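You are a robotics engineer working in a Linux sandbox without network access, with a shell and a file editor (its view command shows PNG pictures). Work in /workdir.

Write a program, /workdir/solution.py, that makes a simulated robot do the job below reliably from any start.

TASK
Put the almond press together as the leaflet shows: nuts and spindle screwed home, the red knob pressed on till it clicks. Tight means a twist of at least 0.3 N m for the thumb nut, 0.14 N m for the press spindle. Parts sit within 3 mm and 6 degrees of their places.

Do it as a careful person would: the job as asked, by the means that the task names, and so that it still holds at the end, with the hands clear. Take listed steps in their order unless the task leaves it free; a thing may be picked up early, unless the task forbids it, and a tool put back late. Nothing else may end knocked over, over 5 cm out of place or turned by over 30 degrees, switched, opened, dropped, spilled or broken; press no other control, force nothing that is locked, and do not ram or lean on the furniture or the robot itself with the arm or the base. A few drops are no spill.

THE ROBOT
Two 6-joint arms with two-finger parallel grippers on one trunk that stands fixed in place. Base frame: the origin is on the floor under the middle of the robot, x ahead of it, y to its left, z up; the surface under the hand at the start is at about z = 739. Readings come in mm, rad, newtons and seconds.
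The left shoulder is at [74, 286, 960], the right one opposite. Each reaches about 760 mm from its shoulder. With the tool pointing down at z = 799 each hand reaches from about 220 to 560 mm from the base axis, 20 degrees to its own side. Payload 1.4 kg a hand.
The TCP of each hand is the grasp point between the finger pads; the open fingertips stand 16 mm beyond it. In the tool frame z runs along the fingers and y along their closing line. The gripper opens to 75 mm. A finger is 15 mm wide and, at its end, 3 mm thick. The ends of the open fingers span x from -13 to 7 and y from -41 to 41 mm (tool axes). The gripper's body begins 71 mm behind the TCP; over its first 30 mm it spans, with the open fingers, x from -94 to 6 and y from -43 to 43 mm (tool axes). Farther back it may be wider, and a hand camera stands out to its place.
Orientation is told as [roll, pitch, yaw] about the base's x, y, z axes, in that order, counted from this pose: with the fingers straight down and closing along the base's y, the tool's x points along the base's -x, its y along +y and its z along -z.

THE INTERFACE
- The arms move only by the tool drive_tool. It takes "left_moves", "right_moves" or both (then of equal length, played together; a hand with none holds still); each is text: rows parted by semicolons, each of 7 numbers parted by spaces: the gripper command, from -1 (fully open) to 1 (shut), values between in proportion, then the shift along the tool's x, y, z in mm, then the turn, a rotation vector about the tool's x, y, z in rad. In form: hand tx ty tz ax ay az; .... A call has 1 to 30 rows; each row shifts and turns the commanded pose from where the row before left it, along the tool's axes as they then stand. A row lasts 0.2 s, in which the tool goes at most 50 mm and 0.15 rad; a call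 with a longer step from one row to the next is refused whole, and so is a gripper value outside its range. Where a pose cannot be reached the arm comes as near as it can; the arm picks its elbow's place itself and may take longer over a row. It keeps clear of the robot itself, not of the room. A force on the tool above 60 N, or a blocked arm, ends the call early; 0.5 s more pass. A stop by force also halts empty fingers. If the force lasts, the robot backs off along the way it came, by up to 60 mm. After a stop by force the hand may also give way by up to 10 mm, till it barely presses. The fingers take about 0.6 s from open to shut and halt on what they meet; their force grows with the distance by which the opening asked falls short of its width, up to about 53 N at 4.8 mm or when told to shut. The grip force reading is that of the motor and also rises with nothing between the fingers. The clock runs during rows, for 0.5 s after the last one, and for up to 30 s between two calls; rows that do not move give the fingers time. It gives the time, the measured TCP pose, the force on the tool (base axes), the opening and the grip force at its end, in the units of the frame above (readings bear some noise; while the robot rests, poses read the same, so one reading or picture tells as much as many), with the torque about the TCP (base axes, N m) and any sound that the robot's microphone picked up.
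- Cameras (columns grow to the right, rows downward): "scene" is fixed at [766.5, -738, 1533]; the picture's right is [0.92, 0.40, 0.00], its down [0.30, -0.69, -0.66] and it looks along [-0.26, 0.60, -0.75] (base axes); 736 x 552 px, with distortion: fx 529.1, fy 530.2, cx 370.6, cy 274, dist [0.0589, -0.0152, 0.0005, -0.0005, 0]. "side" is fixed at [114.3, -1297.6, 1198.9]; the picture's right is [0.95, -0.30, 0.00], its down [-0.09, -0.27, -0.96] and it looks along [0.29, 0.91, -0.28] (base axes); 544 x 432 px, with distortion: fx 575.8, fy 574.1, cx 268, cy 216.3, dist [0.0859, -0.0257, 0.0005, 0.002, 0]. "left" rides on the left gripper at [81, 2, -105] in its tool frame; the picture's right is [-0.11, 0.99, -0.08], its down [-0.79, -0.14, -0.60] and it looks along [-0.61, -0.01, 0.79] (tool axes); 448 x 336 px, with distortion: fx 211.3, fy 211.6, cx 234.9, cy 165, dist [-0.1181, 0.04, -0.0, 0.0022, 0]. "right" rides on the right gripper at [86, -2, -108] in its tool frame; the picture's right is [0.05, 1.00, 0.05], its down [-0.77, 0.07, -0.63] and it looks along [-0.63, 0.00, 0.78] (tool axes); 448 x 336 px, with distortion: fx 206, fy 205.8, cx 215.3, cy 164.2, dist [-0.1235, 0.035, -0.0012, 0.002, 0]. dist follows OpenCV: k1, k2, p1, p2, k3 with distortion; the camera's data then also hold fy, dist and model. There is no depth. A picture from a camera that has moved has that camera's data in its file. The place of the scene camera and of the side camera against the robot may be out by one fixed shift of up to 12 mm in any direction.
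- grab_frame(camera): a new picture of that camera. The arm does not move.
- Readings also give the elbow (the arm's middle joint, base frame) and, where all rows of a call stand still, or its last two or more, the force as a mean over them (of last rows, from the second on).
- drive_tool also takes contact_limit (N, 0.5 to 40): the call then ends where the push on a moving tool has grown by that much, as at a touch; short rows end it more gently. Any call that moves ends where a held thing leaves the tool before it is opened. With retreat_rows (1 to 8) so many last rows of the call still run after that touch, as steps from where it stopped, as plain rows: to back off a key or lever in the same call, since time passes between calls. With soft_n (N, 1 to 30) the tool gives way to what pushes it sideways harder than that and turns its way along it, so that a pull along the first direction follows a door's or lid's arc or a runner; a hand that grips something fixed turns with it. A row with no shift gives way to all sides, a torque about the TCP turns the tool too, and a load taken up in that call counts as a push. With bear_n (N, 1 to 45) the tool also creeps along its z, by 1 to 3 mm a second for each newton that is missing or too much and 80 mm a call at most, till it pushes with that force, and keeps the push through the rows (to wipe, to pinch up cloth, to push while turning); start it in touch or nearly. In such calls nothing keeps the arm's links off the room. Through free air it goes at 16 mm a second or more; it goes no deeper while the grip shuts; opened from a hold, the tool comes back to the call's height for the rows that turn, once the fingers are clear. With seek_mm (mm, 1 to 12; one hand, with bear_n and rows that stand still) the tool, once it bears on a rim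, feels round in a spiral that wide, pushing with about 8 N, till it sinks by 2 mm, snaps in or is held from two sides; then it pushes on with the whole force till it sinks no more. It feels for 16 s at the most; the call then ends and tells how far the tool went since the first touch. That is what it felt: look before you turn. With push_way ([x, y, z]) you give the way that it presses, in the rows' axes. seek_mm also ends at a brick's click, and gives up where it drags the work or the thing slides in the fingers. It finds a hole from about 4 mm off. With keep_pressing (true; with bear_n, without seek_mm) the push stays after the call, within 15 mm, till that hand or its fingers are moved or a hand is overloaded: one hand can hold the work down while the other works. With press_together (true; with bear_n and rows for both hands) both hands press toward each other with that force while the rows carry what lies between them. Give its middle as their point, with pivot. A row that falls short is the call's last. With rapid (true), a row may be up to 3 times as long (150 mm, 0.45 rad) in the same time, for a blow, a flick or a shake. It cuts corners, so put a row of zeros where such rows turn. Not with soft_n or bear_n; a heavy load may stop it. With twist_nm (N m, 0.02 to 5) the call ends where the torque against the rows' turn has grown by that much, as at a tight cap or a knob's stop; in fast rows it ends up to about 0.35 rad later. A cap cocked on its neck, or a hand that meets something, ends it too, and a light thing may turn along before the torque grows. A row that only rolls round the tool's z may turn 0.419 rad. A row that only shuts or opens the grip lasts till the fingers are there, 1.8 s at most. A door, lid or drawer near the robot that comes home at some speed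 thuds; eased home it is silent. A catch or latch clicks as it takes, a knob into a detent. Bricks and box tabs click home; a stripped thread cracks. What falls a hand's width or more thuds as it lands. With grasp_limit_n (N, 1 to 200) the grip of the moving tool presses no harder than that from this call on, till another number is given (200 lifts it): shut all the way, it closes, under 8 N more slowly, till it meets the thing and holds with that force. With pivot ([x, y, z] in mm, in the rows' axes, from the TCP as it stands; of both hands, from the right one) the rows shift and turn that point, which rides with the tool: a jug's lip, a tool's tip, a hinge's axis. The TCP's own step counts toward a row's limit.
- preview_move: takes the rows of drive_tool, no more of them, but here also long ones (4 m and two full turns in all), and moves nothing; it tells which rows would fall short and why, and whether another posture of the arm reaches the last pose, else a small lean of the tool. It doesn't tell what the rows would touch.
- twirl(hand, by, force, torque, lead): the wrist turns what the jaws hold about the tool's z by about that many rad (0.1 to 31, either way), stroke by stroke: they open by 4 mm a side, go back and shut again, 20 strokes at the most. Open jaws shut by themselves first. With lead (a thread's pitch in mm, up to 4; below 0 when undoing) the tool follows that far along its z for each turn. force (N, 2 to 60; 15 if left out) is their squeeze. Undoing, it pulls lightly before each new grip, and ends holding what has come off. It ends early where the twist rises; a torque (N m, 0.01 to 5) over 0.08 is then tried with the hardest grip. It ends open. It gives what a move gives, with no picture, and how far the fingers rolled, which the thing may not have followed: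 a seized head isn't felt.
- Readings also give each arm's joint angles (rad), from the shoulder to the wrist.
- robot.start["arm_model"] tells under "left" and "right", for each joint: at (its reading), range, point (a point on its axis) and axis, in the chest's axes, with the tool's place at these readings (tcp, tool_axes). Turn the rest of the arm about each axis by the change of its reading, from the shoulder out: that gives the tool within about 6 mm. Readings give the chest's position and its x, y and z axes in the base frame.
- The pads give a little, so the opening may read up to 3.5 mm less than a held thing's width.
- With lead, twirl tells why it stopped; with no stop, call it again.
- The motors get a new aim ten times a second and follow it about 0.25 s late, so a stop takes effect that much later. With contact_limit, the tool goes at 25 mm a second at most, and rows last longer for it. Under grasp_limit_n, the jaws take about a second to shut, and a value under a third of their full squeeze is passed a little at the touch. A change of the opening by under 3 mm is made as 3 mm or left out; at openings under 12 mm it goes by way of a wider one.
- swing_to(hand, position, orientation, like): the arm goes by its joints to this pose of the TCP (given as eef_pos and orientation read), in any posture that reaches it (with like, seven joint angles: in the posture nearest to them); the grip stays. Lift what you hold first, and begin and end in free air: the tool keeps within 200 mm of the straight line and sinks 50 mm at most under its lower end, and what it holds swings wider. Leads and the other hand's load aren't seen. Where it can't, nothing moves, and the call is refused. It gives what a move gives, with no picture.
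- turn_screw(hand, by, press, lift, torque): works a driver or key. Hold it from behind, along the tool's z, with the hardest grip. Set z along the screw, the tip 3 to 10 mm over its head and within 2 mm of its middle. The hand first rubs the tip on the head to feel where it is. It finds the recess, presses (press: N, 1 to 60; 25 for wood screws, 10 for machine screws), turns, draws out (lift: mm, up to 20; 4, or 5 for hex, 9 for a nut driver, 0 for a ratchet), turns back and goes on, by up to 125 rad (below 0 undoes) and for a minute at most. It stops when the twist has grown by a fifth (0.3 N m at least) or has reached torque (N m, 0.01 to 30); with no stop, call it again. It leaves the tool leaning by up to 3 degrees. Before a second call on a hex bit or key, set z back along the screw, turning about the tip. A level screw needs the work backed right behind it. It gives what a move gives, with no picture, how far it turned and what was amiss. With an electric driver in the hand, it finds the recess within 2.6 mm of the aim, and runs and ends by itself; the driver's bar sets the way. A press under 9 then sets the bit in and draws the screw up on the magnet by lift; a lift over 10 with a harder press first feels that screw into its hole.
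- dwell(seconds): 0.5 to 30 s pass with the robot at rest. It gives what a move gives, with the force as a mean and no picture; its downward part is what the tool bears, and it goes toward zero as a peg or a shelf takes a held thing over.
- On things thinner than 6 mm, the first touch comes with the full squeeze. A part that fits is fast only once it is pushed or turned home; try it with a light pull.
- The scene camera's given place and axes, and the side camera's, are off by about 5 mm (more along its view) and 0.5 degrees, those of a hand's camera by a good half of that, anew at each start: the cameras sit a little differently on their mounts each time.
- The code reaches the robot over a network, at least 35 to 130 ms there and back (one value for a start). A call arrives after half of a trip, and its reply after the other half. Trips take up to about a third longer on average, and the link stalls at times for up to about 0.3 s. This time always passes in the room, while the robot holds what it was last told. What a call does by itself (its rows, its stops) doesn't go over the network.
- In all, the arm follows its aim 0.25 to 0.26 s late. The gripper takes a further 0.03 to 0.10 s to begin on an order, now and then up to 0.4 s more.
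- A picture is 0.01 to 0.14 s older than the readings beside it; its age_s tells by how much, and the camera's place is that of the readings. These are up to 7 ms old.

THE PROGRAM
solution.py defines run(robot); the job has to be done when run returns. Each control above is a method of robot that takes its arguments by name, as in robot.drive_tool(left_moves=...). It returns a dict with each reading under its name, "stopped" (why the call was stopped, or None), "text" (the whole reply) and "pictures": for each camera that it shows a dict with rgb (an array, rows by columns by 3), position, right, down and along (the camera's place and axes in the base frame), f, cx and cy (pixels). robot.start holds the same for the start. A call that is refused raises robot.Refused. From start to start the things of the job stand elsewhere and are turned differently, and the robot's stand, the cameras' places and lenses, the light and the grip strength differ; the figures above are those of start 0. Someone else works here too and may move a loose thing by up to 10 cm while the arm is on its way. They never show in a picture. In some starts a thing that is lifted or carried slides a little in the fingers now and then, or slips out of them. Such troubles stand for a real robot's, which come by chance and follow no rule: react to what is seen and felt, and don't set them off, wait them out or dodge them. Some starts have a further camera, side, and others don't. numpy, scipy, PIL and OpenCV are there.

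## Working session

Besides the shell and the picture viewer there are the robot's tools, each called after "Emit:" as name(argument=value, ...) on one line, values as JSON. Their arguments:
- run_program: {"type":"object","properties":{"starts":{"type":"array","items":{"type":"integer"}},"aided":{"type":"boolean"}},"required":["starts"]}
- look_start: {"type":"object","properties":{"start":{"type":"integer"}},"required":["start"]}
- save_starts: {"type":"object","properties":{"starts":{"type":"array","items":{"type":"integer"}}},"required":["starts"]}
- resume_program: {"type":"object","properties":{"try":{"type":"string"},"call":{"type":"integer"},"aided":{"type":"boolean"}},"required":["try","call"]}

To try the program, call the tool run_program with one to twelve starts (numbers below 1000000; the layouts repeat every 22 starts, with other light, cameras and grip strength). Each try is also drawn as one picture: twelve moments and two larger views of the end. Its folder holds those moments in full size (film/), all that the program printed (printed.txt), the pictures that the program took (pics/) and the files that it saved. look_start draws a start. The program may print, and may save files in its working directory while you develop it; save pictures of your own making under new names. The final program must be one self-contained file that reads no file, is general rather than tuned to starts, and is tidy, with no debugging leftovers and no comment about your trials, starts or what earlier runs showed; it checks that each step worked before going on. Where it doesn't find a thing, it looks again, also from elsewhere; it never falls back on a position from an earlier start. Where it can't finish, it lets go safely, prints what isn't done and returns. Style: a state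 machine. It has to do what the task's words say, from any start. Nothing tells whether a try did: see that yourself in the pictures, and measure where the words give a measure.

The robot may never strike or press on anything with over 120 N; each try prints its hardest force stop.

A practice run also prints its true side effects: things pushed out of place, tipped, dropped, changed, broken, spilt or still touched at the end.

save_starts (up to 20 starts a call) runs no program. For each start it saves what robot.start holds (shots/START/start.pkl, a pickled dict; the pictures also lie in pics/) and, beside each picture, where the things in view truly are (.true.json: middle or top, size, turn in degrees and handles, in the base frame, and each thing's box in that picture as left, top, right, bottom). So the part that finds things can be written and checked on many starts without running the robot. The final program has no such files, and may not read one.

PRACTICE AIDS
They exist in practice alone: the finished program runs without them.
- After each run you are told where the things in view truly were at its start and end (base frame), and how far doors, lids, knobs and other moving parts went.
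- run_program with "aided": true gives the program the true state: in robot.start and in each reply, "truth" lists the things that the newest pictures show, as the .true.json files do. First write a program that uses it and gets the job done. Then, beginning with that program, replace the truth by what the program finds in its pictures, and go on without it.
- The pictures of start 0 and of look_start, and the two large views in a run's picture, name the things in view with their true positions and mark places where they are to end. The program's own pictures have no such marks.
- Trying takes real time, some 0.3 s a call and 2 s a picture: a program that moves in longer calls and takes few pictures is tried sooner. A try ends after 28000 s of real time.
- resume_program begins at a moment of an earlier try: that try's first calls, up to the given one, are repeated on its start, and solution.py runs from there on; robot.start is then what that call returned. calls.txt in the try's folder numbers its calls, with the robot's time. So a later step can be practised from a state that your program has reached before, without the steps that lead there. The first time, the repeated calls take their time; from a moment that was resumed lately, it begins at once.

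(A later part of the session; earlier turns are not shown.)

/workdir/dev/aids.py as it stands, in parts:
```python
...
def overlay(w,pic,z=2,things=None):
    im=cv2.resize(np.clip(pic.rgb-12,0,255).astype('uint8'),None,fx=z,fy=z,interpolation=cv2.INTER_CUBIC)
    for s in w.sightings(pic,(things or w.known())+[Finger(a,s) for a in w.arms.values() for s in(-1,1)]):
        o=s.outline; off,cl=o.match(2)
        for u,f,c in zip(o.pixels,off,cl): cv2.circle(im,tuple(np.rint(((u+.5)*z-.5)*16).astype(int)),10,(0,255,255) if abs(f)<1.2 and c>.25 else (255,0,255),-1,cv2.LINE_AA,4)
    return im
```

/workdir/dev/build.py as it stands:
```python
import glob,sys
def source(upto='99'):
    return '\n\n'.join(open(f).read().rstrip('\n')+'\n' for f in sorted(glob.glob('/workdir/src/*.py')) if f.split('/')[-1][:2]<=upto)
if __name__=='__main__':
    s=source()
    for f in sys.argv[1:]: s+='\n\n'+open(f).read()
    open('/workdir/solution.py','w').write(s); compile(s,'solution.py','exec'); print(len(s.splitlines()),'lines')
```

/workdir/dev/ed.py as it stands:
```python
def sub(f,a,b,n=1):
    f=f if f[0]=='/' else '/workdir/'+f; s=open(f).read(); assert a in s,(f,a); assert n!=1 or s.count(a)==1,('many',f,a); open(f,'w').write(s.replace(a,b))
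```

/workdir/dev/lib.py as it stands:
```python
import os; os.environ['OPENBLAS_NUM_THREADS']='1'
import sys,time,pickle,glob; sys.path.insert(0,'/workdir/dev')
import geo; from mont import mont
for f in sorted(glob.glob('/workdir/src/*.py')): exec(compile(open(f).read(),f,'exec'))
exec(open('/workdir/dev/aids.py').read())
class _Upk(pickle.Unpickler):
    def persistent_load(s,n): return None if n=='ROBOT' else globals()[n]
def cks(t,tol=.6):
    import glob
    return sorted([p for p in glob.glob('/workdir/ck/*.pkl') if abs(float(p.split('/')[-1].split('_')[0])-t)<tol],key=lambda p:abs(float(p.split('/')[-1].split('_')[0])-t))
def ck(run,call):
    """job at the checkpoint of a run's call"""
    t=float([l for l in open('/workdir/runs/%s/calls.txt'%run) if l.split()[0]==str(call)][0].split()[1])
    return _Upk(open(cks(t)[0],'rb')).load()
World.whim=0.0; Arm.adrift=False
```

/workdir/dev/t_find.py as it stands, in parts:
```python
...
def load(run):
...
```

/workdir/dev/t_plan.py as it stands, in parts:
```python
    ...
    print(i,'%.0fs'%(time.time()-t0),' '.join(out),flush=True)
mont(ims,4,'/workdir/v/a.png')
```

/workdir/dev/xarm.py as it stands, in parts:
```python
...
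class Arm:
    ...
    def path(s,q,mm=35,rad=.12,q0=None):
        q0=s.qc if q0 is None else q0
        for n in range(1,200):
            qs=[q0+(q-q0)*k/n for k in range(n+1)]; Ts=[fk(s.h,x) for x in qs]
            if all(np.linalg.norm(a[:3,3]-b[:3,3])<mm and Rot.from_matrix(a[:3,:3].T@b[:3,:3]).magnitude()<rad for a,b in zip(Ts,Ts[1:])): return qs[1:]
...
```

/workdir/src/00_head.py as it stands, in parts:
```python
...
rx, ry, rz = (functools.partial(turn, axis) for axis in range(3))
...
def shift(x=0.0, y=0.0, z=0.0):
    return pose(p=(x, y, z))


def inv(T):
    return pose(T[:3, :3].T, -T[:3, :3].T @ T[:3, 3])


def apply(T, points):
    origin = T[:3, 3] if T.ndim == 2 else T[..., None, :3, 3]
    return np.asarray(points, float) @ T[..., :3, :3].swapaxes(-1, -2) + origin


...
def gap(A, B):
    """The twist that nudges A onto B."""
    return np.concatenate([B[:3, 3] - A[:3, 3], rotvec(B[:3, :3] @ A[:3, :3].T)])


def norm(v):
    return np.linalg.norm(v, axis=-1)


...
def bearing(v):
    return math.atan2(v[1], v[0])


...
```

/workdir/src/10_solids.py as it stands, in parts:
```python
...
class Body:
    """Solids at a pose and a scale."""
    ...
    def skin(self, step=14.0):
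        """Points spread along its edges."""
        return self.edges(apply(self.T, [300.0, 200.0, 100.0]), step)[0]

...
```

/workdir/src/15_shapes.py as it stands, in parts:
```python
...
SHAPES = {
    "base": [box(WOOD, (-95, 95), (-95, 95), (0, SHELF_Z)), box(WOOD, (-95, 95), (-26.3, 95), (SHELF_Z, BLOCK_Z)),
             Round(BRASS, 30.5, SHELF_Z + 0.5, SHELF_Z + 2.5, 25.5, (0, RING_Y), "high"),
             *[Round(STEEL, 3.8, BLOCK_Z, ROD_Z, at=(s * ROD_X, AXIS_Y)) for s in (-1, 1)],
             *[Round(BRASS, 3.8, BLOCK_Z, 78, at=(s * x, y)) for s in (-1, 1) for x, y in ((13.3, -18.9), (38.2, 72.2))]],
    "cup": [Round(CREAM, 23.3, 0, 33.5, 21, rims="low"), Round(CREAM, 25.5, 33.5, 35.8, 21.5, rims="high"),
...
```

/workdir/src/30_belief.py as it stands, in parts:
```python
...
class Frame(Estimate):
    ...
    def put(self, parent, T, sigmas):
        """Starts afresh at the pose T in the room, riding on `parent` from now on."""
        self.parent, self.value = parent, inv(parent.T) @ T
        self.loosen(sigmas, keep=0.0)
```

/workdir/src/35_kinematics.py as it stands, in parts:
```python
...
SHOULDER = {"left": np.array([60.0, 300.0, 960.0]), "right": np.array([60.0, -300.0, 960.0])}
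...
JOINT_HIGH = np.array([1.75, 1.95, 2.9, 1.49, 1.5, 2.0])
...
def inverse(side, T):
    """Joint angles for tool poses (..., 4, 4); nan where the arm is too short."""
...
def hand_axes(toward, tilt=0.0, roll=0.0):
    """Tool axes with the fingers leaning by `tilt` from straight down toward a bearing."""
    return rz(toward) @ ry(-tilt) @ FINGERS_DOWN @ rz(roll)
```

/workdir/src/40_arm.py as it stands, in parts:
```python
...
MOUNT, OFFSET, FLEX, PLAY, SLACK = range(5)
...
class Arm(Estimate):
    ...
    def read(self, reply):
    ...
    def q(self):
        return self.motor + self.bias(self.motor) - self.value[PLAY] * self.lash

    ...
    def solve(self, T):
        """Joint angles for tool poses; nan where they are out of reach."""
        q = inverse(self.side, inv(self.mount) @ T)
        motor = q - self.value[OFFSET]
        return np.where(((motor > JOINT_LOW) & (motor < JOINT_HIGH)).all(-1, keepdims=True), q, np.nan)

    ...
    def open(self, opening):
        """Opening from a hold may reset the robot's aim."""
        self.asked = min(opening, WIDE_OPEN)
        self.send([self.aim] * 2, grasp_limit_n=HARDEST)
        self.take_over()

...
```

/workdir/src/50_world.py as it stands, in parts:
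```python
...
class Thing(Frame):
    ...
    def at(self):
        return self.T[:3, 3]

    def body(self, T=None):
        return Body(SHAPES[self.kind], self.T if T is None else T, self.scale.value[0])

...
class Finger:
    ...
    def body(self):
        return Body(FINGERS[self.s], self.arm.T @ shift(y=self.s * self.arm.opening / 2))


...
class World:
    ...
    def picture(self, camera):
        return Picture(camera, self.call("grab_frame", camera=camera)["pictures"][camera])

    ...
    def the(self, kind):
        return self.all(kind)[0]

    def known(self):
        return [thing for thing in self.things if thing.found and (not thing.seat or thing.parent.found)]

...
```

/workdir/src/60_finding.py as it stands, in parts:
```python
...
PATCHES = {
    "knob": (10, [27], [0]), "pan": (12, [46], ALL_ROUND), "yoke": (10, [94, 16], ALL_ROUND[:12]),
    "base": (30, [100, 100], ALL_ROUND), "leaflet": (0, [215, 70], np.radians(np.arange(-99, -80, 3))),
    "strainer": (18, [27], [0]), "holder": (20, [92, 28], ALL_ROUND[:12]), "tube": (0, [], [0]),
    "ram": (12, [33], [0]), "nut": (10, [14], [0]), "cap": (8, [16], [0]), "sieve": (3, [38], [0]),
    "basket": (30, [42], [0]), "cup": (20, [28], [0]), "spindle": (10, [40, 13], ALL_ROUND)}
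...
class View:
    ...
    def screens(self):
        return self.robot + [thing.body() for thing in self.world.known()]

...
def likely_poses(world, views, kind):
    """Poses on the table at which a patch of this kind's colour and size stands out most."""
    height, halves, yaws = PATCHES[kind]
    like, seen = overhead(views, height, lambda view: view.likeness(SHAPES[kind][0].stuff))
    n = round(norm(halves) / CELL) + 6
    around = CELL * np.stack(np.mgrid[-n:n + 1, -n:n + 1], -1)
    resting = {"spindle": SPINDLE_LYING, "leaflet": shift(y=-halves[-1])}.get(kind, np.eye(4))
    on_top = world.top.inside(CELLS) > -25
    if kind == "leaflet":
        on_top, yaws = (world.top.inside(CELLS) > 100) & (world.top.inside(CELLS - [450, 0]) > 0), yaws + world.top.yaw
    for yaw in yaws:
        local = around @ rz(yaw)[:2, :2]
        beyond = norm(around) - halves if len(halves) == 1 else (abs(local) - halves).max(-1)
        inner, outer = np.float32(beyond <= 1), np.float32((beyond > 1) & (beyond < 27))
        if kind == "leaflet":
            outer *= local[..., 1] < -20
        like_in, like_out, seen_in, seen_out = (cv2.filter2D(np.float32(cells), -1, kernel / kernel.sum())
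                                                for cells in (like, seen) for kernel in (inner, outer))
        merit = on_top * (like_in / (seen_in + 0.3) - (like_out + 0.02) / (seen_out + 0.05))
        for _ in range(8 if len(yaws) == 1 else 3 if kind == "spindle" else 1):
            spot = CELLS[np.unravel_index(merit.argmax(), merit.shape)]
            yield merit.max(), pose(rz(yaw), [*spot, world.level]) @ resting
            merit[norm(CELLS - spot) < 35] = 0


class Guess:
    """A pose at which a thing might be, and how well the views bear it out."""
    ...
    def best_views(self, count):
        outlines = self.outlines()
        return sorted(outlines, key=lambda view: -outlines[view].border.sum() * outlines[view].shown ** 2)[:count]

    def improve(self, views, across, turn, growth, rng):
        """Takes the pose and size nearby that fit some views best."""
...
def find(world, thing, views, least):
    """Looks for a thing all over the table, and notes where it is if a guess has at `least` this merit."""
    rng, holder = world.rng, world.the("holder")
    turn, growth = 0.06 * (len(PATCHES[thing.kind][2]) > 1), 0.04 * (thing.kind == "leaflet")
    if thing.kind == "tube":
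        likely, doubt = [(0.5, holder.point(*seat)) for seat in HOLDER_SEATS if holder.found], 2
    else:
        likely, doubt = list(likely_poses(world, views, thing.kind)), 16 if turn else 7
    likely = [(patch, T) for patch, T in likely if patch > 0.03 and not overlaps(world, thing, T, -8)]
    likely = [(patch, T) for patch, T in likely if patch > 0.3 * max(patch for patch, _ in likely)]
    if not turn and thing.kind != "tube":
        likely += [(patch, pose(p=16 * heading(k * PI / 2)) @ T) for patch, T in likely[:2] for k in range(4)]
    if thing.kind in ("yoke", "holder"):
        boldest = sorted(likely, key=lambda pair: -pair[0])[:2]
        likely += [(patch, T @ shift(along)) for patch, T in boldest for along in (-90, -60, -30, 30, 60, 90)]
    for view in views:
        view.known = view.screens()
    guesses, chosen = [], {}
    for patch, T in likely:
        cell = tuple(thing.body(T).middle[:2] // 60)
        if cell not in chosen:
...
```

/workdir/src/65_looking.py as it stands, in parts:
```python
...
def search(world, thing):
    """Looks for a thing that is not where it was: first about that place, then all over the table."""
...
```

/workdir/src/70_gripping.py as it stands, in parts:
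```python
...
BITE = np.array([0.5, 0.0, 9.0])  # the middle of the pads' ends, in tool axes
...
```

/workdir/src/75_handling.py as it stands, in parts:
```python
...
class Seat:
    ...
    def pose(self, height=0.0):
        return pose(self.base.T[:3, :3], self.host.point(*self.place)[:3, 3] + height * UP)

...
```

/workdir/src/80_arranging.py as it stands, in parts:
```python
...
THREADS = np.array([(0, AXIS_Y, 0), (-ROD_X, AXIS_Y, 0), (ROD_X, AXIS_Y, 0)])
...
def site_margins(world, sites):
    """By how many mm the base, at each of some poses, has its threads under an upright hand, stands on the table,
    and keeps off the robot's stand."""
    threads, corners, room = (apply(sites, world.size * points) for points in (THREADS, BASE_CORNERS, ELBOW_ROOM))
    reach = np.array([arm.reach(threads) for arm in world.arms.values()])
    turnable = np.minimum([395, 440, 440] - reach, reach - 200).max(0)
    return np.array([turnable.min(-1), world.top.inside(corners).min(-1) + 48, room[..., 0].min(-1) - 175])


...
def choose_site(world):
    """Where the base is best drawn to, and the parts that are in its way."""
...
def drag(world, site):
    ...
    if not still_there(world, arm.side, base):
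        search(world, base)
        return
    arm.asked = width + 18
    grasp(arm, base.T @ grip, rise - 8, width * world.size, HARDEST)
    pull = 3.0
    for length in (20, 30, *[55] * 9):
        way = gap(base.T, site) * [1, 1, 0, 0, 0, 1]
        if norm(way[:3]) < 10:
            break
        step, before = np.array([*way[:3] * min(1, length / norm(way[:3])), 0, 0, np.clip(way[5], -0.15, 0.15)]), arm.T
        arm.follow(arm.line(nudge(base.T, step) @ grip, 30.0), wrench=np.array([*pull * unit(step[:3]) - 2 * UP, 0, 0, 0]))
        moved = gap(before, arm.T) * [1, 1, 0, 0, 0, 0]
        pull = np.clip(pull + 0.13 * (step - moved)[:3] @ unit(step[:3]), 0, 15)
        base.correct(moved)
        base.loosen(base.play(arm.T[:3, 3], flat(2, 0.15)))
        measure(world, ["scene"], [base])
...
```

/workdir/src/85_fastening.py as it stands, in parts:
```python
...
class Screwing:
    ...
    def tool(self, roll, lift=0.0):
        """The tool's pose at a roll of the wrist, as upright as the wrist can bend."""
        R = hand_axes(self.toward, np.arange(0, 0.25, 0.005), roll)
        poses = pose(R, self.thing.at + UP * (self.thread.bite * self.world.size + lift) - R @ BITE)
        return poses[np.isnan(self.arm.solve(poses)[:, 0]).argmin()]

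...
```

```bash
cd /workdir && cat > dev/t_leaf.py <<'E'
import sys; args=sys.argv[1:]; sys.argv=['x']
exec(open('/workdir/dev/lib.py').read())
for i in map(int,args[1:]):
    w,V,ref,size=pickle.load(open(f'/workdir/cache/l{i}.pkl','rb')); L=w.the('leaflet'); out=[]; t0=time.time()
    for seed in range(int(args[0])):
        w.rng=np.random.default_rng(seed); L.found=False; L.scale.value=np.ones(1); find(w,L,V,0.36)
        d=inv(ref)@L.T; e=norm(L.body().skin()-Body(SHAPES['leaflet'],ref,size).skin()).max()
        out.append('%.0f'%e if e<30 else 'BAD(%.0f %.0f %.0f)'%(*d[:2,3],np.degrees(bearing(d[:3,0]))))
    print(i,*out,'%.0fs'%((time.time()-t0)/int(args[0])),end=' | ',flush=True)
print()
E
cat > dev/both.sh <<'E'
#!/bin/bash
("$@" 114 91 94 95 96 104 107 0 1 2 3 4 5 6 7 8 > /tmp/a.txt 2>&1 &  "$@" 110 112 115 117 126 9 10 11 12 13 14 15 16 17 18 19 > /tmp/b.txt 2>&1; wait); cat /tmp/a.txt /tmp/b.txt
E
chmod +x dev/both.sh; dev/both.sh python3 dev/t_leaf.py 3
python3 - <<'E'
import sys; sys.path.insert(0,'dev')
from ed import sub
f='src/60_finding.py'
sub(f,'shift(y=-halves[-1])','shift(y=20 - halves[-1])')
sub(f,'if thing.kind in ("yoke", "holder"):','if thing.kind in ("yoke", "holder", "leaflet"):')
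E
dev/both.sh python3 dev/t_leaf.py 3
```

```text
114 2 3 4 2s | 91 6 3 8 2s | 94 5 4 4 2s | 95 4 4 3 2s | 96 26 23 BAD(-45 16 -4) 2s | 104 11 7 7 2s | 107 2 3 4 2s | 0 10 3 4 2s | 1 7 4 5 2s | 2 4 3 4 2s | 3 4 6 2 2s | 4 3 4 4 2s | 5 6 3 3 2s | 6 6 10 10 2s | 7 5 11 8 2s | 8 3 4 4 2s | 
110 2 3 3 2s | 112 8 12 9 2s | 115 3 3 2 2s | 117 14 11 15 2s | 126 4 2 5 2s | 9 7 7 5 2s | 10 3 3 4 2s | 11 12 15 8 2s | 12 5 15 5 2s | 13 3 9 1 3s | 14 4 4 3 2s | 15 2 6 3 2s | 16 3 3 2 2s | 17 3 19 20 2s | 18 2 3 2 2s | 19 BAD(-23 1 -3) BAD(-19 1 0) BAD(-23 3 -2) 2s | 
114 3 4 3 2s | 91 26 7 12 2s | 94 4 3 3 3s | 95 5 2 5 3s | 96 22 BAD(-183 119 -16) 30 2s | 104 14 6 13 2s | 107 1 2 3 2s | 0 10 13 4 2s | 1 2 3 4 2s | 2 1 4 3 2s | 3 5 5 3 3s | 4 8 7 4 3s | 5 2 4 2 3s | 6 6 10 10 2s | 7 9 13 13 2s | 8 5 3 2 2s | 
110 4 10 6 2s | 112 12 12 13 2s | 115 4 3 1 3s | 117 10 15 11 3s | 126 5 7 5 2s | 9 13 6 13 2s | 10 3 4 3 2s | 11 24 6 30 2s | 12 5 12 4 2s | 13 1 2 7 2s | 14 5 3 3 3s | 15 3 8 4 3s | 16 4 3 3 3s | 17 4 3 3 2s | 18 3 3 3 2s | 19 BAD(-16 6 -3) BAD(-25 -1 0) BAD(-21 6 -4) 2s | 
```

```bash
cd /workdir && cat > /tmp/t1.py <<'E'
exec(open('/workdir/dev/lib.py').read())
w,V,ref,size=pickle.load(open(f'/workdir/cache/l96.pkl','rb')); L=w.the('leaflet')
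T=pose(rz(np.radians(-78)),[621,543,w.level])@shift(y=-102)
print([t.kind for t in w.known()],[(v.picture.camera,v.settled) for v in V])
for v in V: v.known=v.screens()
g=Guess(L,T,V,0,1.06); B=g.best_views(6); print([V.index(v) for v in B]); g.improve(B,7,.02,.015,w.rng); print(g.merit,g.size,gap(T,g.T))
L.put(w.table,g.T,np.zeros(6)); L.scale.value=np.array([g.size]); L.found=True
ims=[]
for v in B:
    w.read(v.reply); ims.append(cv2.resize(overlay(w,v.picture,1),(448,336)))
cv2.imwrite('/workdir/v/a.png',np.vstack([np.hstack(ims[:3]),np.hstack((ims+ims)[3:6])])[...,::-1])
E
python3 /tmp/t1.py
```

```text
['base', 'strainer', 'pan', 'yoke', 'nut', 'knob', 'nut'] [('scene', True), ('left', True), ('left', True), ('left', True), ('left', True), ('left', True), ('right', True), ('right', True), ('right', False), ('right', True), ('right', True), ('scene', True)]
[3, 0, 11, 1, 2, 9]
0.3435348353830606 1.051506888899242 [ 2.84 15.98  0.    0.    0.   -0.  ]
```

View /workdir/v/a.png

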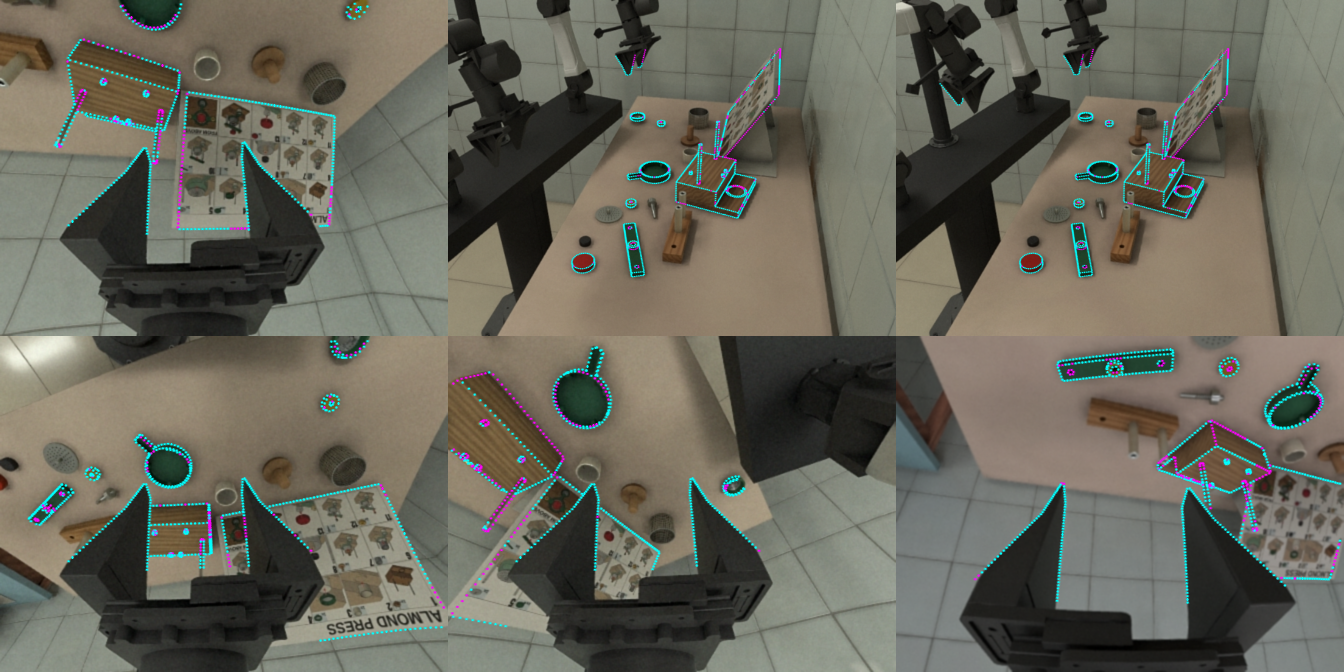

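```bash
cd /workdir && python3 - <<'E'
import sys; sys.path.insert(0,'dev')
from ed import sub
f='src/60_finding.py'
sub(f,'''    turn, growth = 0.06 * (len(PATCHES[thing.kind][2]) > 1), 0.04 * (thing.kind == "leaflet")
''','''    turn, growth = (0.015, 0.04) if thing.kind == "leaflet" else (0.06 * (len(PATCHES[thing.kind][2]) > 1), 0)
''')
E
dev/both.sh python3 dev/t_leaf.py 3; python3 dev/t_leaf.py 12 96
```

```text
114 3 4 3 2s | 91 3 3 4 2s | 94 4 3 3 2s | 95 2 8 6 3s | 96 BAD(28 12 -4) BAD(-39 14 -3) 27 2s | 104 10 13 4 2s | 107 3 1 2 3s | 0 3 11 12 3s | 1 7 2 3 2s | 2 1 1 4 4s | 3 5 2 2 3s | 4 5 3 19 3s | 5 3 5 3 2s | 6 12 12 9 2s | 7 4 13 3 2s | 8 2 9 2 2s | 
110 1 2 5 2s | 112 13 12 2 2s | 115 3 2 2 3s | 117 10 17 9 3s | 126 3 3 3 2s | 9 23 6 13 2s | 10 3 3 4 3s | 11 26 17 17 2s | 12 4 5 5 3s | 13 1 10 8 3s | 14 3 3 4 4s | 15 5 2 7 2s | 16 3 5 4 3s | 17 5 21 6 2s | 18 3 2 2 3s | 19 BAD(-28 0 -0) BAD(-28 -0 -0) BAD(-30 10 -5) 2s | 
96 BAD(28 12 -4) BAD(-39 14 -3) 27 28 27 BAD(-33 12 -3) BAD(-77 8 -2) 28 BAD(-59 16 -3) BAD(26 13 -4) BAD(-7 14 -3) 24 2s | 
```

```bash
cd /workdir; grep -n "== screw\|< stroke\|< tighten" runs/028_start117/dev.log | sed -E 's/ +/ /g' | cut -d: -f2- | cut -c1-130 | head -40; grep -A1 "< tighten" runs/028_start117/dev.log | grep -v tighten | cut -c1-400
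```

```text
 472 890 == screw nut (ck 469) cpu 71
 485 926 < stroke left 7.3 true [938.0, 955.0] yaw 41.0 tilt 0 base [379.0, -142.0] -150.0
 493 946 < stroke left 6.6 true [938.0, 955.0] yaw -149.0 tilt 0 base [381.0, -142.0] -150.0
 500 964 < stroke left 5.8 true [937.0, 954.0] yaw 16.0 tilt 0 base [384.0, -140.0] -151.0
 507 983 < stroke left 5.1 true [936.0, 953.0] yaw 178.0 tilt 0 base [387.0, -140.0] -151.0
 515 1003 < stroke left 4.4 true [936.0, 953.0] yaw -15.0 tilt 0 base [391.0, -138.0] -151.0
 523 1024 < stroke left 3.7 true [935.0, 952.0] yaw 146.0 tilt 0 base [394.0, -137.0] -151.0
 530 1042 < stroke left 3.0 true [934.0, 951.0] yaw -45.0 tilt 0 base [399.0, -135.0] -151.0
 537 1061 < stroke left 2.3 true [934.0, 951.0] yaw 117.0 tilt 0 base [401.0, -135.0] -151.0
 545 1082 < stroke left 1.5 true [933.0, 950.0] yaw -73.0 tilt 0 base [407.0, -133.0] -151.0
 553 1102 < stroke left 0.7 true [932.0, 949.0] yaw 95.0 tilt 0 base [415.0, -129.0] -151.0
 562 1124 < stroke left 0.0 true [932.0, 949.0] yaw 9.0 tilt 0 base [430.0, -132.0] -154.0
 573 1137 < tighten 0.50 left 0.0 true [932.0, 949.0] yaw 5.0 tilt 0 base [432.0, -131.0] -154.0
 607 1194 == screw nut (ck 604) cpu 79
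 618 1227 < stroke left 7.3 true [938.0, 955.0] yaw 171.0 tilt 0 base [432.0, -131.0] -154.0
 624 1245 < stroke left 6.4 true [938.0, 955.0] yaw -22.0 tilt 0 base [432.0, -131.0] -154.0
 630 1262 < stroke left 5.4 true [937.0, 954.0] yaw 143.0 tilt 0 base [432.0, -131.0] -154.0
 636 1280 < stroke left 4.7 true [936.0, 953.0] yaw -50.0 tilt 0 base [432.0, -131.0] -154.0
 642 1298 < stroke left 4.0 true [936.0, 953.0] yaw 116.0 tilt 0 base [432.0, -131.0] -154.0
 648 1316 < stroke left 3.3 true [935.0, 952.0] yaw -79.0 tilt 0 base [432.0, -131.0] -154.0
 654 1334 < stroke left 2.6 true [934.0, 951.0] yaw 87.0 tilt 0 base [432.0, -131.0] -154.0
 660 1352 < stroke left 1.8 true [934.0, 951.0] yaw -107.0 tilt 0 base [432.0, -131.0] -154.0
 666 1369 < stroke left 1.2 true [933.0, 950.0] yaw 60.0 tilt 0 base [432.0, -131.0] -154.0
 672 1386 < stroke left 0.6 true [932.0, 949.0] yaw -134.0 tilt 0 base [432.0, -131.0] -154.0
 678 1405 < stroke left 0.1 true [932.0, 949.0] yaw 163.0 tilt 0 base [432.0, -131.0] -154.0
 688 1416 < tighten 0.58 left -0.0 true [932.0, 949.0] yaw 161.0 tilt 0 base [433.0, -131.0] -155.0
 747 1540 == screw spindle (ck 744) cpu 94
 761 1577 < stroke left 5.7 true [905.0, 987.0] yaw -70.0 tilt 0 base [437.0, -130.0] -154.0
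 768 1596 < stroke left 4.1 true [903.0, 986.0] yaw 92.0 tilt 0 base [437.0, -130.0] -154.0
 776 1616 < stroke left 2.6 true [902.0, 984.0] yaw -104.0 tilt 0 base [439.0, -129.0] -154.0
 782 1634 < stroke left 1.0 true [900.0, 982.0] yaw 62.0 tilt 0 base [440.0, -129.0] -154.0
 790 1654 < stroke left -0.6 true [898.0, 981.0] yaw -130.0 tilt 0 base [440.0, -129.0] -154.0
 799 1663 < tighten 0.51 left -0.5 true [898.0, 981.0] yaw -131.0 tilt 0 base [440.0, -128.0] -154.0
573 0.11 0.07 0.01 0.01 0.45 0.45 0.48 0.48 0.61
--
688 0.06 0.02 0.30 0.30 0.57 0.57 0.65
--
799 0.07 0.16 0.34 0.34 0.58
```

```bash
cd /workdir && cat src/35_kinematics.py && sed -n 494,502p runs/028_start117/calls.txt | cut -c1-200; grep -n "tilt\|q \[" runs/028_start117/dev.log | sed -n '/nut/p' | head -3 | cut -c1-200
```

```text
# ---------------------------------------------------------------- kinematics

SHOULDER = {"left": np.array([60.0, 300.0, 960.0]), "right": np.array([60.0, -300.0, 960.0])}
JOINT_LOW = np.array([-1.75, -1.1, 0.36, -1.5, -1.5, -2.0])
JOINT_HIGH = np.array([1.75, 1.95, 2.9, 1.49, 1.5, 2.0])
UPPER_ARM, FOREARM, WRIST, HAND = 264.0, np.array([-60.0, 0.0, 245.0]), 73.95, np.array([44.0, 0.0, 166.3])
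FINGERS_DOWN = np.diag([-1.0, 1.0, -1.0])


def forward(side, q):
    """For joint angles (..., 6): the tool's pose, a point on each joint's axis, and those axes."""
    q0, q1, q2, q3, q4, q5 = np.moveaxis(q, -1, 0)
    turret = rz(q0)
    shoulder = SHOULDER[side] + 20 * turret[..., 0]
    elbow = shoulder + UPPER_ARM * (turret @ ry(q1))[..., 2]
    wrist = elbow + turret @ ry(q1 + q2) @ FOREARM
    pitched = turret @ ry(q1 + q2 + q3)
    knuckle = wrist + WRIST * pitched[..., 2]
    R = pitched @ rx(q4) @ rz(q5)
    points = np.stack([SHOULDER[side] + 0 * elbow, shoulder, elbow, wrist, knuckle, knuckle], -2)
    axes = np.stack([turret[..., 2], *[turret[..., 1]] * 3, pitched[..., 0], R[..., 2]], -2)
    return pose(R, knuckle + R @ HAND), points, axes


def inverse(side, T):
    """Joint angles for tool poses (..., 4, 4); nan where the arm is too short."""
    x, y, z = np.moveaxis(T[..., :3, 3] - T[..., :3, :3] @ HAND - SHOULDER[side], -1, 0)
    q0 = np.arctan2(y, x)
    R = rz(-q0) @ T[..., :3, :3]
    q4 = -np.arcsin(np.clip(R[..., 1, 2], -1, 1))
    pitch = np.arctan2(R[..., 0, 2], R[..., 2, 2]) % (2 * PI)
    rolled = rx(-q4) @ ry(-pitch) @ R
    out, up = np.hypot(x, y) - 20 - WRIST * np.sin(pitch), z - WRIST * np.cos(pitch)
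    a, b = UPPER_ARM, norm(FOREARM)
    cosine = (out ** 2 + up ** 2 - a * a - b * b) / (2 * a * b)
    bend = np.arccos(np.where(abs(cosine) <= 1, cosine, np.nan))
    q1 = np.arctan2(out, up) - np.arctan2(b * np.sin(bend), a + b * cosine)
    q2 = bend - math.atan2(FOREARM[0], FOREARM[2])
    return np.stack([q0, q1, q2, pitch - q1 - q2, q4, np.arctan2(rolled[..., 1, 0], rolled[..., 0, 0])], -1)


def jacobian(side, q):
    """The TCP's twist for a unit turn of each joint, as columns."""
    T, points, axes = forward(side, q)
    return turn_twists(points - T[:3, 3], axes)


def own_weight(side, q):
    """Roughly the torques (N m) that the arm's own weight puts on its joints."""
    T, points, axes = forward(side, q)
    lumps = ((points[..., 2, :], 1.2, 2), (points[..., 3, :], 1.0, 3), (points[..., 4, :] + 50 * T[..., :3, 2], 1.0, 5))
    return sum(9.8e-3 * mass * np.cross(at[..., None, :] - points, axes)[..., 2] * (np.arange(6) < joints)
               for at, mass, joints in lumps)


def hand_axes(toward, tilt=0.0, roll=0.0):
    """Tool axes with the fingers leaning by `tilt` from straight down toward a bearing."""
    return rz(toward) @ ry(-tilt) @ FINGERS_DOWN @ rz(roll)
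494 948.4 s drive_tool
495 954.9 s drive_tool
496 956.1 s drive_tool
497 956.8 s swing_to
498 963.4 s drive_tool
499 964.4 s drive_tool
500 964.4 s grab_frame
501 967.2 s drive_tool
502 973.8 s drive_tool
24:  49   126 < still_there (True, 'nut at [ 263. -179.  739.] lean 0.0 | relerr [ 0.3  1.1 -0.2] tilt 0 yaw -162.0/-0', 'size 1.034 level 739.2')
29:  57   146  < carry nut at [364. 380. 772.] lean 1.5 | relerr [-2.9  1.6  1.9] tilt 1 yaw -65.0/97 q [ 0.2  0.3  2.3  0.2 -0.1 -0.2]
32:  63   155  < still_there (True, 'nut at [362. 382. 738.] lean 0.0 | relerr [-1.5  1.7 -0.8] tilt 0 yaw -64.0/97', 'size 1.035 level 739.1')
```

```bash
cd /workdir && cat > /tmp/t1.py <<'E'
exec(open('/workdir/dev/lib.py').read())
for z in (945,975):
  for r in (380,400,420,440,460):
    out=[]
    for roll in (-1.7,-.85,0,.85,1.7):
        R=hand_axes(0,0,roll); q=inverse('right',pose(R,SHOULDER['right']*[1,1,0]+[r,0,z]-R@BITE)); out.append(q[3]-JOINT_HIGH[3])
    print(z,r,np.array(out))
E
python3 /tmp/t1.py; grep -n "choose_site" runs/028_start117/dev.log | cut -c1-100 | tail -3; grep -h "< stroke" runs/02[3-8]*/dev.log /dev/null | wc -l
for d in runs/02[3-8]*; do python3 - $d <<'E'
import sys,re,numpy as np
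seq=[];cur=None
for l in open(sys.argv[1]+'/dev.log'):
    if '== screw' in l: cur=[]; seq.append(cur)
    m=re.search(r'< (stroke|tighten).*base \[(.*), (.*)\] (.*)',l)
    if m: cur.append([float(x) for x in m.groups()[1:]])
if seq and seq[0]:
    b=np.array(seq[0][0]); a=np.radians(b[2]); R=np.array([[np.cos(a),-np.sin(a)],[np.sin(a),np.cos(a)]])
    reach=[min(np.linalg.norm(b[:2]+R@p-[60,s*300]) for s in(-1,1)).round() for p in ([-75,33.6],[75,33.6],[0,33.6])]
    print(sys.argv[1][5:],[(int(r),(np.array(s[-1])-s[0]).astype(int).tolist()) for r,s in zip(reach,seq) if s])
E
done
```

```text
945 380 [-0.19 -0.12 -0.08 -0.12 -0.19]
945 400 [-0.15 -0.06 -0.01 -0.06 -0.15]
945 420 [-0.11  0.01  0.09  0.01 -0.11]
945 440 [-0.04  0.13   nan  0.13 -0.04]
945 460 [0.04  nan  nan  nan 0.04]
975 380 [-0.07  0.01  0.05  0.01 -0.07]
975 400 [-0.03  0.07  0.14  0.07 -0.03]
975 420 [0.02 0.18  nan 0.18 0.02]
975 440 [0.1 nan nan nan 0.1]
975 460 [0.23  nan  nan  nan 0.23]
481: 714  1487 < choose_site (array([ 426.5, -134.5]), [])
524: 801  1665 < choose_site (array([ 434.2, -131.7]), [])
539: 817  1710 < choose_site (array([ 434.2, -131.8]), [])
354
023_start101 [(273, [0, 0, -1]), (405, [1, 0, 0]), (337, [0, 0, 0])]
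023_start89 [(368, [1, 0, 0]), (398, [-1, 0, 0]), (376, [0, 0, 0])]
023_start98 [(354, [0, 1, 0]), (403, [0, 0, -1]), (372, [0, 0, 0])]
023_start99 [(418, [0, 0, 0]), (372, [0, -1, 0]), (388, [0, 0, 0])]
026_start107 [(398, [0, 0, 0]), (285, [0, 0, 0]), (338, [0, 0, 0])]
026_start91 [(409, [0, 0, 0]), (349, [0, 0, 0]), (373, [0, 0, 0])]
027_start112 [(419, [1, 0, 0]), (282, [0, 0, 0]), (349, [0, 0, 0])]
027_start117 [(445, [59, 19, -13])]
028_start115 [(260, [0, 0, 0]), (389, [0, 1, 0]), (322, [0, 0, 0])]
028_start117 [(434, [53, 11, -4]), (286, [1, 0, -1]), (360, [3, 2, 0])]
028_start126 [(376, [-1, 0, 0]), (375, [0, 0, 0]), (368, [0, 0, 0])]Traceback (most recent call last):
  File "<stdin>", line 3, in <module>
FileNotFoundError: [Errno 2] No such file or directory: 'runs/024_start94/dev.log'
Traceback (most recent call last):
  File "<stdin>", line 3, in <module>
FileNotFoundError: [Errno 2] No such file or directory: 'runs/024_start96/dev.log'
```

```bash
cd /workdir; cat > dev/t_site.py <<'E'
exec(open('/workdir/dev/lib.py').read())
for i in list(range(20))+[95,117]:
    w=pickle.load(open(f'/workdir/cache/d{i}.pkl','rb'))[0]; s,way=choose_site(w); b=w.the('base')
    reach=np.array([a.reach(apply(s,w.size*THREADS)) for a in w.arms.values()])
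    print(i,'yaw %.0f'%np.degrees(bearing(b.T[:3,0])),b.at[:2].round(),'->',s[:2,3].round(),site_margins(w,s).round(),reach.min(0).round(),[t.kind for t in way])
E
python3 dev/t_site.py
```

```text
0 yaw -166 [481. -96.] -> [ 350. -110.] [38. 45. 60.] [329. 402. 257.] ['cup']
1 yaw 79 [ 517. -265.] -> [ 440. -215.] [ 41. 156. 153.] [354. 328. 393.] []
2 yaw 173 [ 480. -104.] -> [ 365. -110.] [38. 44. 87.] [341. 402. 285.] []
3 yaw -110 [546. -73.] -> [365. 145.] [17. 58. 31.] [378. 378. 392.] ['pan', 'nut']
4 yaw -89 [506.  48.] -> [365. 160.] [ 35. 137.  23.] [360. 337. 397.] ['sieve', 'basket']
5 yaw 64 [ 499. -214.] -> [ 350. -125.] [51. 51. 52.] [324. 262. 389.] ['yoke', 'nut']
6 yaw 127 [ 478. -174.] -> [ 380. -140.] [57. 48. 69.] [338. 363. 330.] []
7 yaw -152 [ 420. -143.] -> [ 365. -155.] [35. 50. 57.] [327. 405. 251.] ['nut']
8 yaw 90 [616. 188.] -> [350. 160.] [60. 74. 79.] [287. 331. 260.] ['pan', 'spindle']
9 yaw -24 [467. 121.] -> [365. 160.] [23. 45. 66.] [344. 270. 417.] ['basket']
10 yaw -100 [502. 121.] -> [365. 160.] [18. 66. 20.] [377. 366. 402.] ['cup', 'pan']
11 yaw -83 [ 488. -114.] -> [ 365. -140.] [26. 42. 24.] [369. 399. 352.] ['cup']
12 yaw -89 [480. 155.] -> [380. 250.] [44. 79. 38.] [351. 346. 370.] ['strainer', 'pan']
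13 yaw 8 [522. 257.] -> [335. 115.] [59. 66. 52.] [316. 259. 380.] ['cup', 'cap', 'yoke', 'nut']
14 yaw -102 [537. 152.] -> [380. 205.] [19. 24. 33.] [376. 380. 388.] ['cup']
15 yaw -53 [517.  99.] -> [365. 205.] [37. 58. 42.] [341. 286. 403.] ['cup', 'pan', 'nut', 'nut']
16 yaw -76 [ 537. -106.] -> [ 365. -140.] [15. 30. 25.] [380. 402. 371.] ['cup', 'ram']
17 yaw -53 [520. 208.] -> [380. 280.] [38. 53. 56.] [350. 311. 402.] ['cup', 'pan', 'nut']
18 yaw -172 [391. -70.] -> [305. -50.] [46. 54. 25.] [330. 394. 271.] ['strainer']
19 yaw -152 [553. 205.] -> [365. 385.] [ 47. 122.  64.] [322. 393. 252.] ['pan', 'sieve', 'ram']
95 yaw -152 [ 419. -148.] -> [ 365. -125.] [20. 54. 57.] [342. 420. 264.] ['pan', 'nut']
117 yaw -152 [ 422. -145.] -> [ 365. -125.] [23. 54. 57.] [339. 417. 261.] ['pan', 'nut']
```

```bash
cd /workdir && python3 - <<'E'
import sys; sys.path.insert(0,'dev')
from ed import sub
sub('src/80_arranging.py','[395, 440, 440] - reach','[395, 430, 430] - reach')
sub('src/80_arranging.py','if norm(way[:3]) < 10:','if norm(way[:3]) < 7:')
sub('src/85_fastening.py','''as upright as the wrist can bend."""''','''as upright as the wrist can bend and still give way."""''')
sub('src/85_fastening.py','np.arange(0, 0.25, 0.005)','np.arange(0, 0.3, 0.004)')
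sub('src/85_fastening.py','''poses[np.isnan(self.arm.solve(poses)[:, 0]).argmin()]''','''poses[((self.arm.solve(poses) - self.arm.value[OFFSET])[:, 3] < JOINT_HIGH[3] - 0.04).argmax()]''')
E
python3 dev/t_site.py | cut -c1-100; python3 dev/build.py dev/x_job.py
```

```text
0 yaw -166 [481. -96.] -> [ 350. -110.] [28. 45. 60.] [329. 402. 257.] ['cup']
1 yaw 79 [ 517. -265.] -> [ 440. -215.] [ 37. 156. 153.] [354. 328. 393.] []
2 yaw 173 [ 480. -104.] -> [ 365. -110.] [28. 44. 87.] [341. 402. 285.] []
3 yaw -110 [546. -73.] -> [365. 145.] [17. 58. 31.] [378. 378. 392.] ['pan', 'nut']
4 yaw -89 [506.  48.] -> [365. 160.] [ 33. 137.  23.] [360. 337. 397.] ['sieve', 'basket']
5 yaw 64 [ 499. -214.] -> [365. -65.] [22. 50. 67.] [373. 307. 408.] ['yoke', 'nut']
6 yaw 127 [ 478. -174.] -> [ 380. -140.] [57. 48. 69.] [338. 363. 330.] []
7 yaw -152 [ 420. -143.] -> [ 365. -155.] [25. 50. 57.] [327. 405. 251.] ['nut']
8 yaw 90 [616. 188.] -> [350. 160.] [60. 74. 79.] [287. 331. 260.] ['pan', 'spindle']
9 yaw -24 [467. 121.] -> [365. 175.] [18. 42. 66.] [339. 266. 412.] ['basket']
10 yaw -100 [502. 121.] -> [365. 160.] [18. 66. 20.] [377. 366. 402.] ['cup', 'pan']
11 yaw -83 [ 488. -114.] -> [ 365. -140.] [26. 42. 24.] [369. 399. 352.] ['cup']
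12 yaw -89 [480. 155.] -> [380. 250.] [44. 79. 38.] [351. 346. 370.] ['strainer', 'pan']
13 yaw 8 [522. 257.] -> [335. 115.] [50. 66. 52.] [316. 259. 380.] ['cup', 'cap', 'yoke', 'nut']
14 yaw -102 [537. 152.] -> [380. 205.] [19. 24. 33.] [376. 380. 388.] ['cup']
15 yaw -53 [517.  99.] -> [365. 205.] [27. 58. 42.] [341. 286. 403.] ['cup', 'pan', 'nut', 'nut']
16 yaw -76 [ 537. -106.] -> [ 365. -140.] [15. 30. 25.] [380. 402. 371.] ['cup', 'ram']
17 yaw -53 [520. 208.] -> [380. 280.] [28. 53. 56.] [350. 311. 402.] ['cup', 'pan', 'nut']
18 yaw -172 [391. -70.] -> [305. -50.] [36. 54. 25.] [330. 394. 271.] ['strainer']
19 yaw -152 [553. 205.] -> [365. 385.] [ 37. 122.  64.] [322. 393. 252.] ['pan', 'sieve', 'ram']
95 yaw -152 [ 419. -148.] -> [ 350. -125.] [24. 39. 42.] [328. 406. 251.] ['cup', 'pan', 'nut']
117 yaw -152 [ 422. -145.] -> [ 350. -125.] [26. 39. 42.] [326. 404. 248.] ['cup', 'pan', 'nut']
2631 lines
```

Emit:
run_program(starts=[114,118,119,122], aided=true)

```text
start 114: the program ran to its end; ended at 2301 s after 1065 calls; force stops 0; side effects: none; picture: runs/029_start114/film.png
truly, at the start (base frame, mm): press base middle [508.0, 49.0, 836.0], turned -89.0 degrees; catch cup middle [565.0, 258.0, 756.0], turned 115.0 degrees; cup strainer middle [285.0, 363.0, 750.0], turned -156.0 degrees; drip pan middle [522.0, 390.0, 749.0], turned -87.0 degrees; sieve plate middle [332.0, 118.0, 747.0], turned 99.0 degrees; pulp basket middle [417.0, 273.0, 766.0], turned -117.0 degrees; press ram middle [433.0, 511.0, 770.0], turned 76.0 degrees; thrust cap middle [440.0, -295.0, 744.0], turned 170.0 degrees; press yoke middle [351.0, -349.0, 747.0], turned 155.0 degrees; spacer tube middle [445.0, -136.0, 792.0], turned 146.0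 degrees; spacer tube middle [478.0, -188.0, 792.0], turned 117.0 degrees; press spindle middle [684.0, -138.0, 748.0], turned -73.0 degrees; press knob middle [262.0, -38.0, 745.0], turned -22.0 degrees; thumb nut middle [346.0, -242.0, 745.0], turned 110.0 degrees; thumb nut middle [396.0, -95.0, 745.0], turned -117.0 degrees; spindle holder middle [478.0, -188.0, 752.0], turned -58.0 degrees
truly, at the end (base frame, mm): press base middle [374.0, 161.0, 836.0], turned -104.0 degrees; catch cup middle [316.0, 175.0, 776.0], turned 82.0 degrees; cup strainer middle [315.0, 175.0, 792.0], turned 102.0 degrees; drip pan middle [385.0, 158.0, 820.0], turned -103.0 degrees; sieve plate middle [403.0, 154.0, 822.0], turned 115.0 degrees; pulp basket middle [403.0, 153.0, 845.0], turned -78.0 degrees; press ram middle [403.0, 153.0, 849.0], turned 22.0 degrees; thrust cap middle [404.0, 153.0, 880.0], turned -133.0 degrees; press yoke middle [406.0, 154.0, 918.0], turned -104.0 degrees; spacer tube middle [389.0, 82.0, 858.0], turned 170.0 degrees; spacer tube middle [424.0, 226.0, 858.0], turned 171.0 degrees; press spindle middle [406.0, 154.0, 928.0], turned 49.0 degrees; press knob middle [406.0, 154.0, 965.0], turned 24.0 degrees; thumb nut middle [423.0, 226.0, 929.0], turned 1.0 degrees; thumb nut middle [389.0, 82.0, 929.0], turned 103.0 degrees; spindle holder middle [477.0, -188.0, 752.0], turned -58.0 degrees

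start 118: the program ran to its end; ended at 2208 s after 1051 calls; force stops 0; side effects: none; picture: runs/029_start118/film.png
truly, at the start (base frame, mm): press base middle [620.0, 189.0, 833.0], turned 90.0 degrees; catch cup middle [477.0, 330.0, 751.0], turned 51.0 degrees; cup strainer middle [176.0, 527.0, 745.0], turned -36.0 degrees; drip pan middle [387.0, 190.0, 744.0], turned -51.0 degrees; sieve plate middle [372.0, -44.0, 742.0], turned -152.0 degrees; pulp basket middle [407.0, 592.0, 761.0], turned 108.0 degrees; press ram middle [428.0, 452.0, 765.0], turned -6.0 degrees; thrust cap middle [376.0, -174.0, 739.0], turned -179.0 degrees; press yoke middle [503.0, -145.0, 742.0], turned 124.0 degrees; spacer tube middle [579.0, 3.0, 788.0], turned 140.0 degrees; spacer tube middle [593.0, -58.0, 788.0], turned 139.0 degrees; press spindle middle [477.0, 28.0, 743.0], turned -110.0 degrees; press knob middle [416.0, -246.0, 740.0], turned -3.0 degrees; thumb nut middle [411.0, 21.0, 741.0], turned -141.0 degrees; thumb nut middle [277.0, 531.0, 741.0], turned -37.0 degrees; almond press leaflet middle [621.0, 543.0, 873.0], turned -78.0 degrees
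truly, at the end (base frame, mm): press base middle [422.0, 131.0, 833.0], turned 86.0 degrees; catch cup middle [482.0, 128.0, 772.0], turned 75.0 degrees; cup strainer middle [481.0, 128.0, 788.0], turned -80.0 degrees; drip pan middle [407.0, 131.0, 816.0], turned 87.0 degrees; sieve plate middle [389.0, 133.0, 819.0], turned -126.0 degrees; pulp basket middle [387.0, 134.0, 843.0], turned 20.0 degrees; press ram middle [388.0, 134.0, 846.0], turned -50.0 degrees; thrust cap middle [388.0, 133.0, 877.0], turned -143.0 degrees; press yoke middle [389.0, 134.0, 917.0], turned 86.0 degrees; spacer tube middle [395.0, 209.0, 856.0], turned 144.0 degrees; spacer tube middle [384.0, 59.0, 856.0], turned 161.0 degrees; press spindle middle [389.0, 134.0, 927.0], turned -136.0 degrees; press knob middle [389.0, 134.0, 965.0], turned 43.0 degrees; thumb nut middle [383.0, 59.0, 928.0], turned 123.0 degrees; thumb nut middle [394.0, 209.0, 928.0], turned -11.0 degrees; almond press leaflet middle [621.0, 543.0, 873.0], turned -78.0 degrees

start 119: the program ran to its end; ended at 2025 s after 971 calls; force stops 0; side effects: none; picture: runs/029_start119/film.png
truly, at the start (base frame, mm): press base middle [457.0, 120.0, 835.0], turned -24.0 degrees; catch cup middle [671.0, 268.0, 755.0], turned -177.0 degrees; cup strainer middle [578.0, 31.0, 750.0], turned 22.0 degrees; drip pan middle [568.0, 340.0, 749.0], turned 84.0 degrees; sieve plate middle [427.0, 485.0, 747.0], turned -22.0 degrees; pulp basket middle [321.0, 185.0, 765.0], turned 167.0 degrees; press ram middle [418.0, 598.0, 769.0], turned -12.0 degrees; thrust cap middle [274.0, 51.0, 744.0], turned 140.0 degrees; press yoke middle [364.0, -396.0, 747.0], turned -139.0 degrees; spacer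 tube middle [523.0, -74.0, 791.0], turned -64.0 degrees; spacer tube middle [482.0, -120.0, 791.0], turned 162.0 degrees; press spindle middle [486.0, -264.0, 748.0], turned 23.0 degrees; press knob middle [573.0, -228.0, 745.0], turned 10.0 degrees; thumb nut middle [333.0, -223.0, 745.0], turned 153.0 degrees; thumb nut middle [689.0, 406.0, 745.0], turned -98.0 degrees; spindle holder middle [482.0, -120.0, 751.0], turned -132.0 degrees
truly, at the end (base frame, mm): press base middle [357.0, 181.0, 835.0], turned -35.0 degrees; catch cup middle [324.0, 133.0, 776.0], turned -132.0 degrees; cup strainer middle [325.0, 133.0, 791.0], turned -73.0 degrees; drip pan middle [362.0, 193.0, 819.0], turned -32.0 degrees; sieve plate middle [371.0, 209.0, 821.0], turned -17.0 degrees; pulp basket middle [371.0, 209.0, 844.0], turned -158.0 degrees; press ram middle [370.0, 209.0, 848.0], turned -77.0 degrees; thrust cap middle [369.0, 209.0, 878.0], turned -164.0 degrees; press yoke middle [376.0, 208.0, 916.0], turned -34.0 degrees; spacer tube middle [436.0, 166.0, 857.0], turned -37.0 degrees; spacer tube middle [316.0, 250.0, 857.0], turned -173.0 degrees; press spindle middle [376.0, 208.0, 927.0], turned -80.0 degrees; press knob middle [376.0, 208.0, 963.0], turned 45.0 degrees; thumb nut middle [436.0, 166.0, 928.0], turned 72.0 degrees; thumb nut middle [316.0, 250.0, 928.0], turned 109.0 degrees

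start 122: the program ran to its end; ended at 1965 s after 917 calls; force stops 0; side effects: none; picture: runs/029_start122/film.png
truly, at the start (base frame, mm): press base middle [478.0, 155.0, 841.0], turned -89.0 degrees; catch cup middle [535.0, 572.0, 760.0], turned -179.0 degrees; cup strainer middle [321.0, 157.0, 754.0], turned 180.0 degrees; drip pan middle [353.0, 306.0, 753.0], turned 84.0 degrees; sieve plate middle [657.0, 48.0, 752.0], turned 85.0 degrees; pulp basket middle [596.0, 470.0, 770.0], turned -153.0 degrees; press ram middle [529.0, 404.0, 774.0], turned 80.0 degrees; thrust cap middle [438.0, -314.0, 748.0], turned -44.0 degrees; press yoke middle [429.0, -161.0, 752.0], turned -11.0 degrees; spacer tube middle [585.0, -60.0, 796.0], turned -38.0 degrees; spacer tube middle [596.0, -121.0, 796.0], turned -88.0 degrees; press spindle middle [716.0, -63.0, 752.0], turned 142.0 degrees; press knob middle [338.0, 489.0, 749.0], turned 167.0 degrees; thumb nut middle [400.0, -74.0, 750.0], turned -26.0 degrees; thumb nut middle [306.0, 75.0, 750.0], turned 145.0 degrees; spindle holder middle [596.0, -121.0, 756.0], turned -80.0 degrees
truly, at the end (base frame, mm): press base middle [370.0, 247.0, 841.0], turned -100.0 degrees; catch cup middle [311.0, 257.0, 781.0], turned 100.0 degrees; cup strainer middle [311.0, 257.0, 796.0], turned -160.0 degrees; drip pan middle [381.0, 243.0, 825.0], turned -102.0 degrees; sieve plate middle [401.0, 240.0, 827.0], turned 89.0 degrees; pulp basket middle [401.0, 240.0, 850.0], turned 79.0 degrees; press ram middle [401.0, 241.0, 854.0], turned 60.0 degrees; thrust cap middle [401.0, 241.0, 885.0], turned 26.0 degrees; press yoke middle [403.0, 240.0, 923.0], turned -101.0 degrees; spacer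 tube middle [416.0, 314.0, 863.0], turned 3.0 degrees; spacer tube middle [389.0, 168.0, 863.0], turned -59.0 degrees; press spindle middle [403.0, 240.0, 934.0], turned -17.0 degrees; press knob middle [403.0, 240.0, 970.0], turned 117.0 degrees; thumb nut middle [389.0, 168.0, 934.0], turned 176.0 degrees; thumb nut middle [416.0, 314.0, 934.0], turned 6.0 degrees
```

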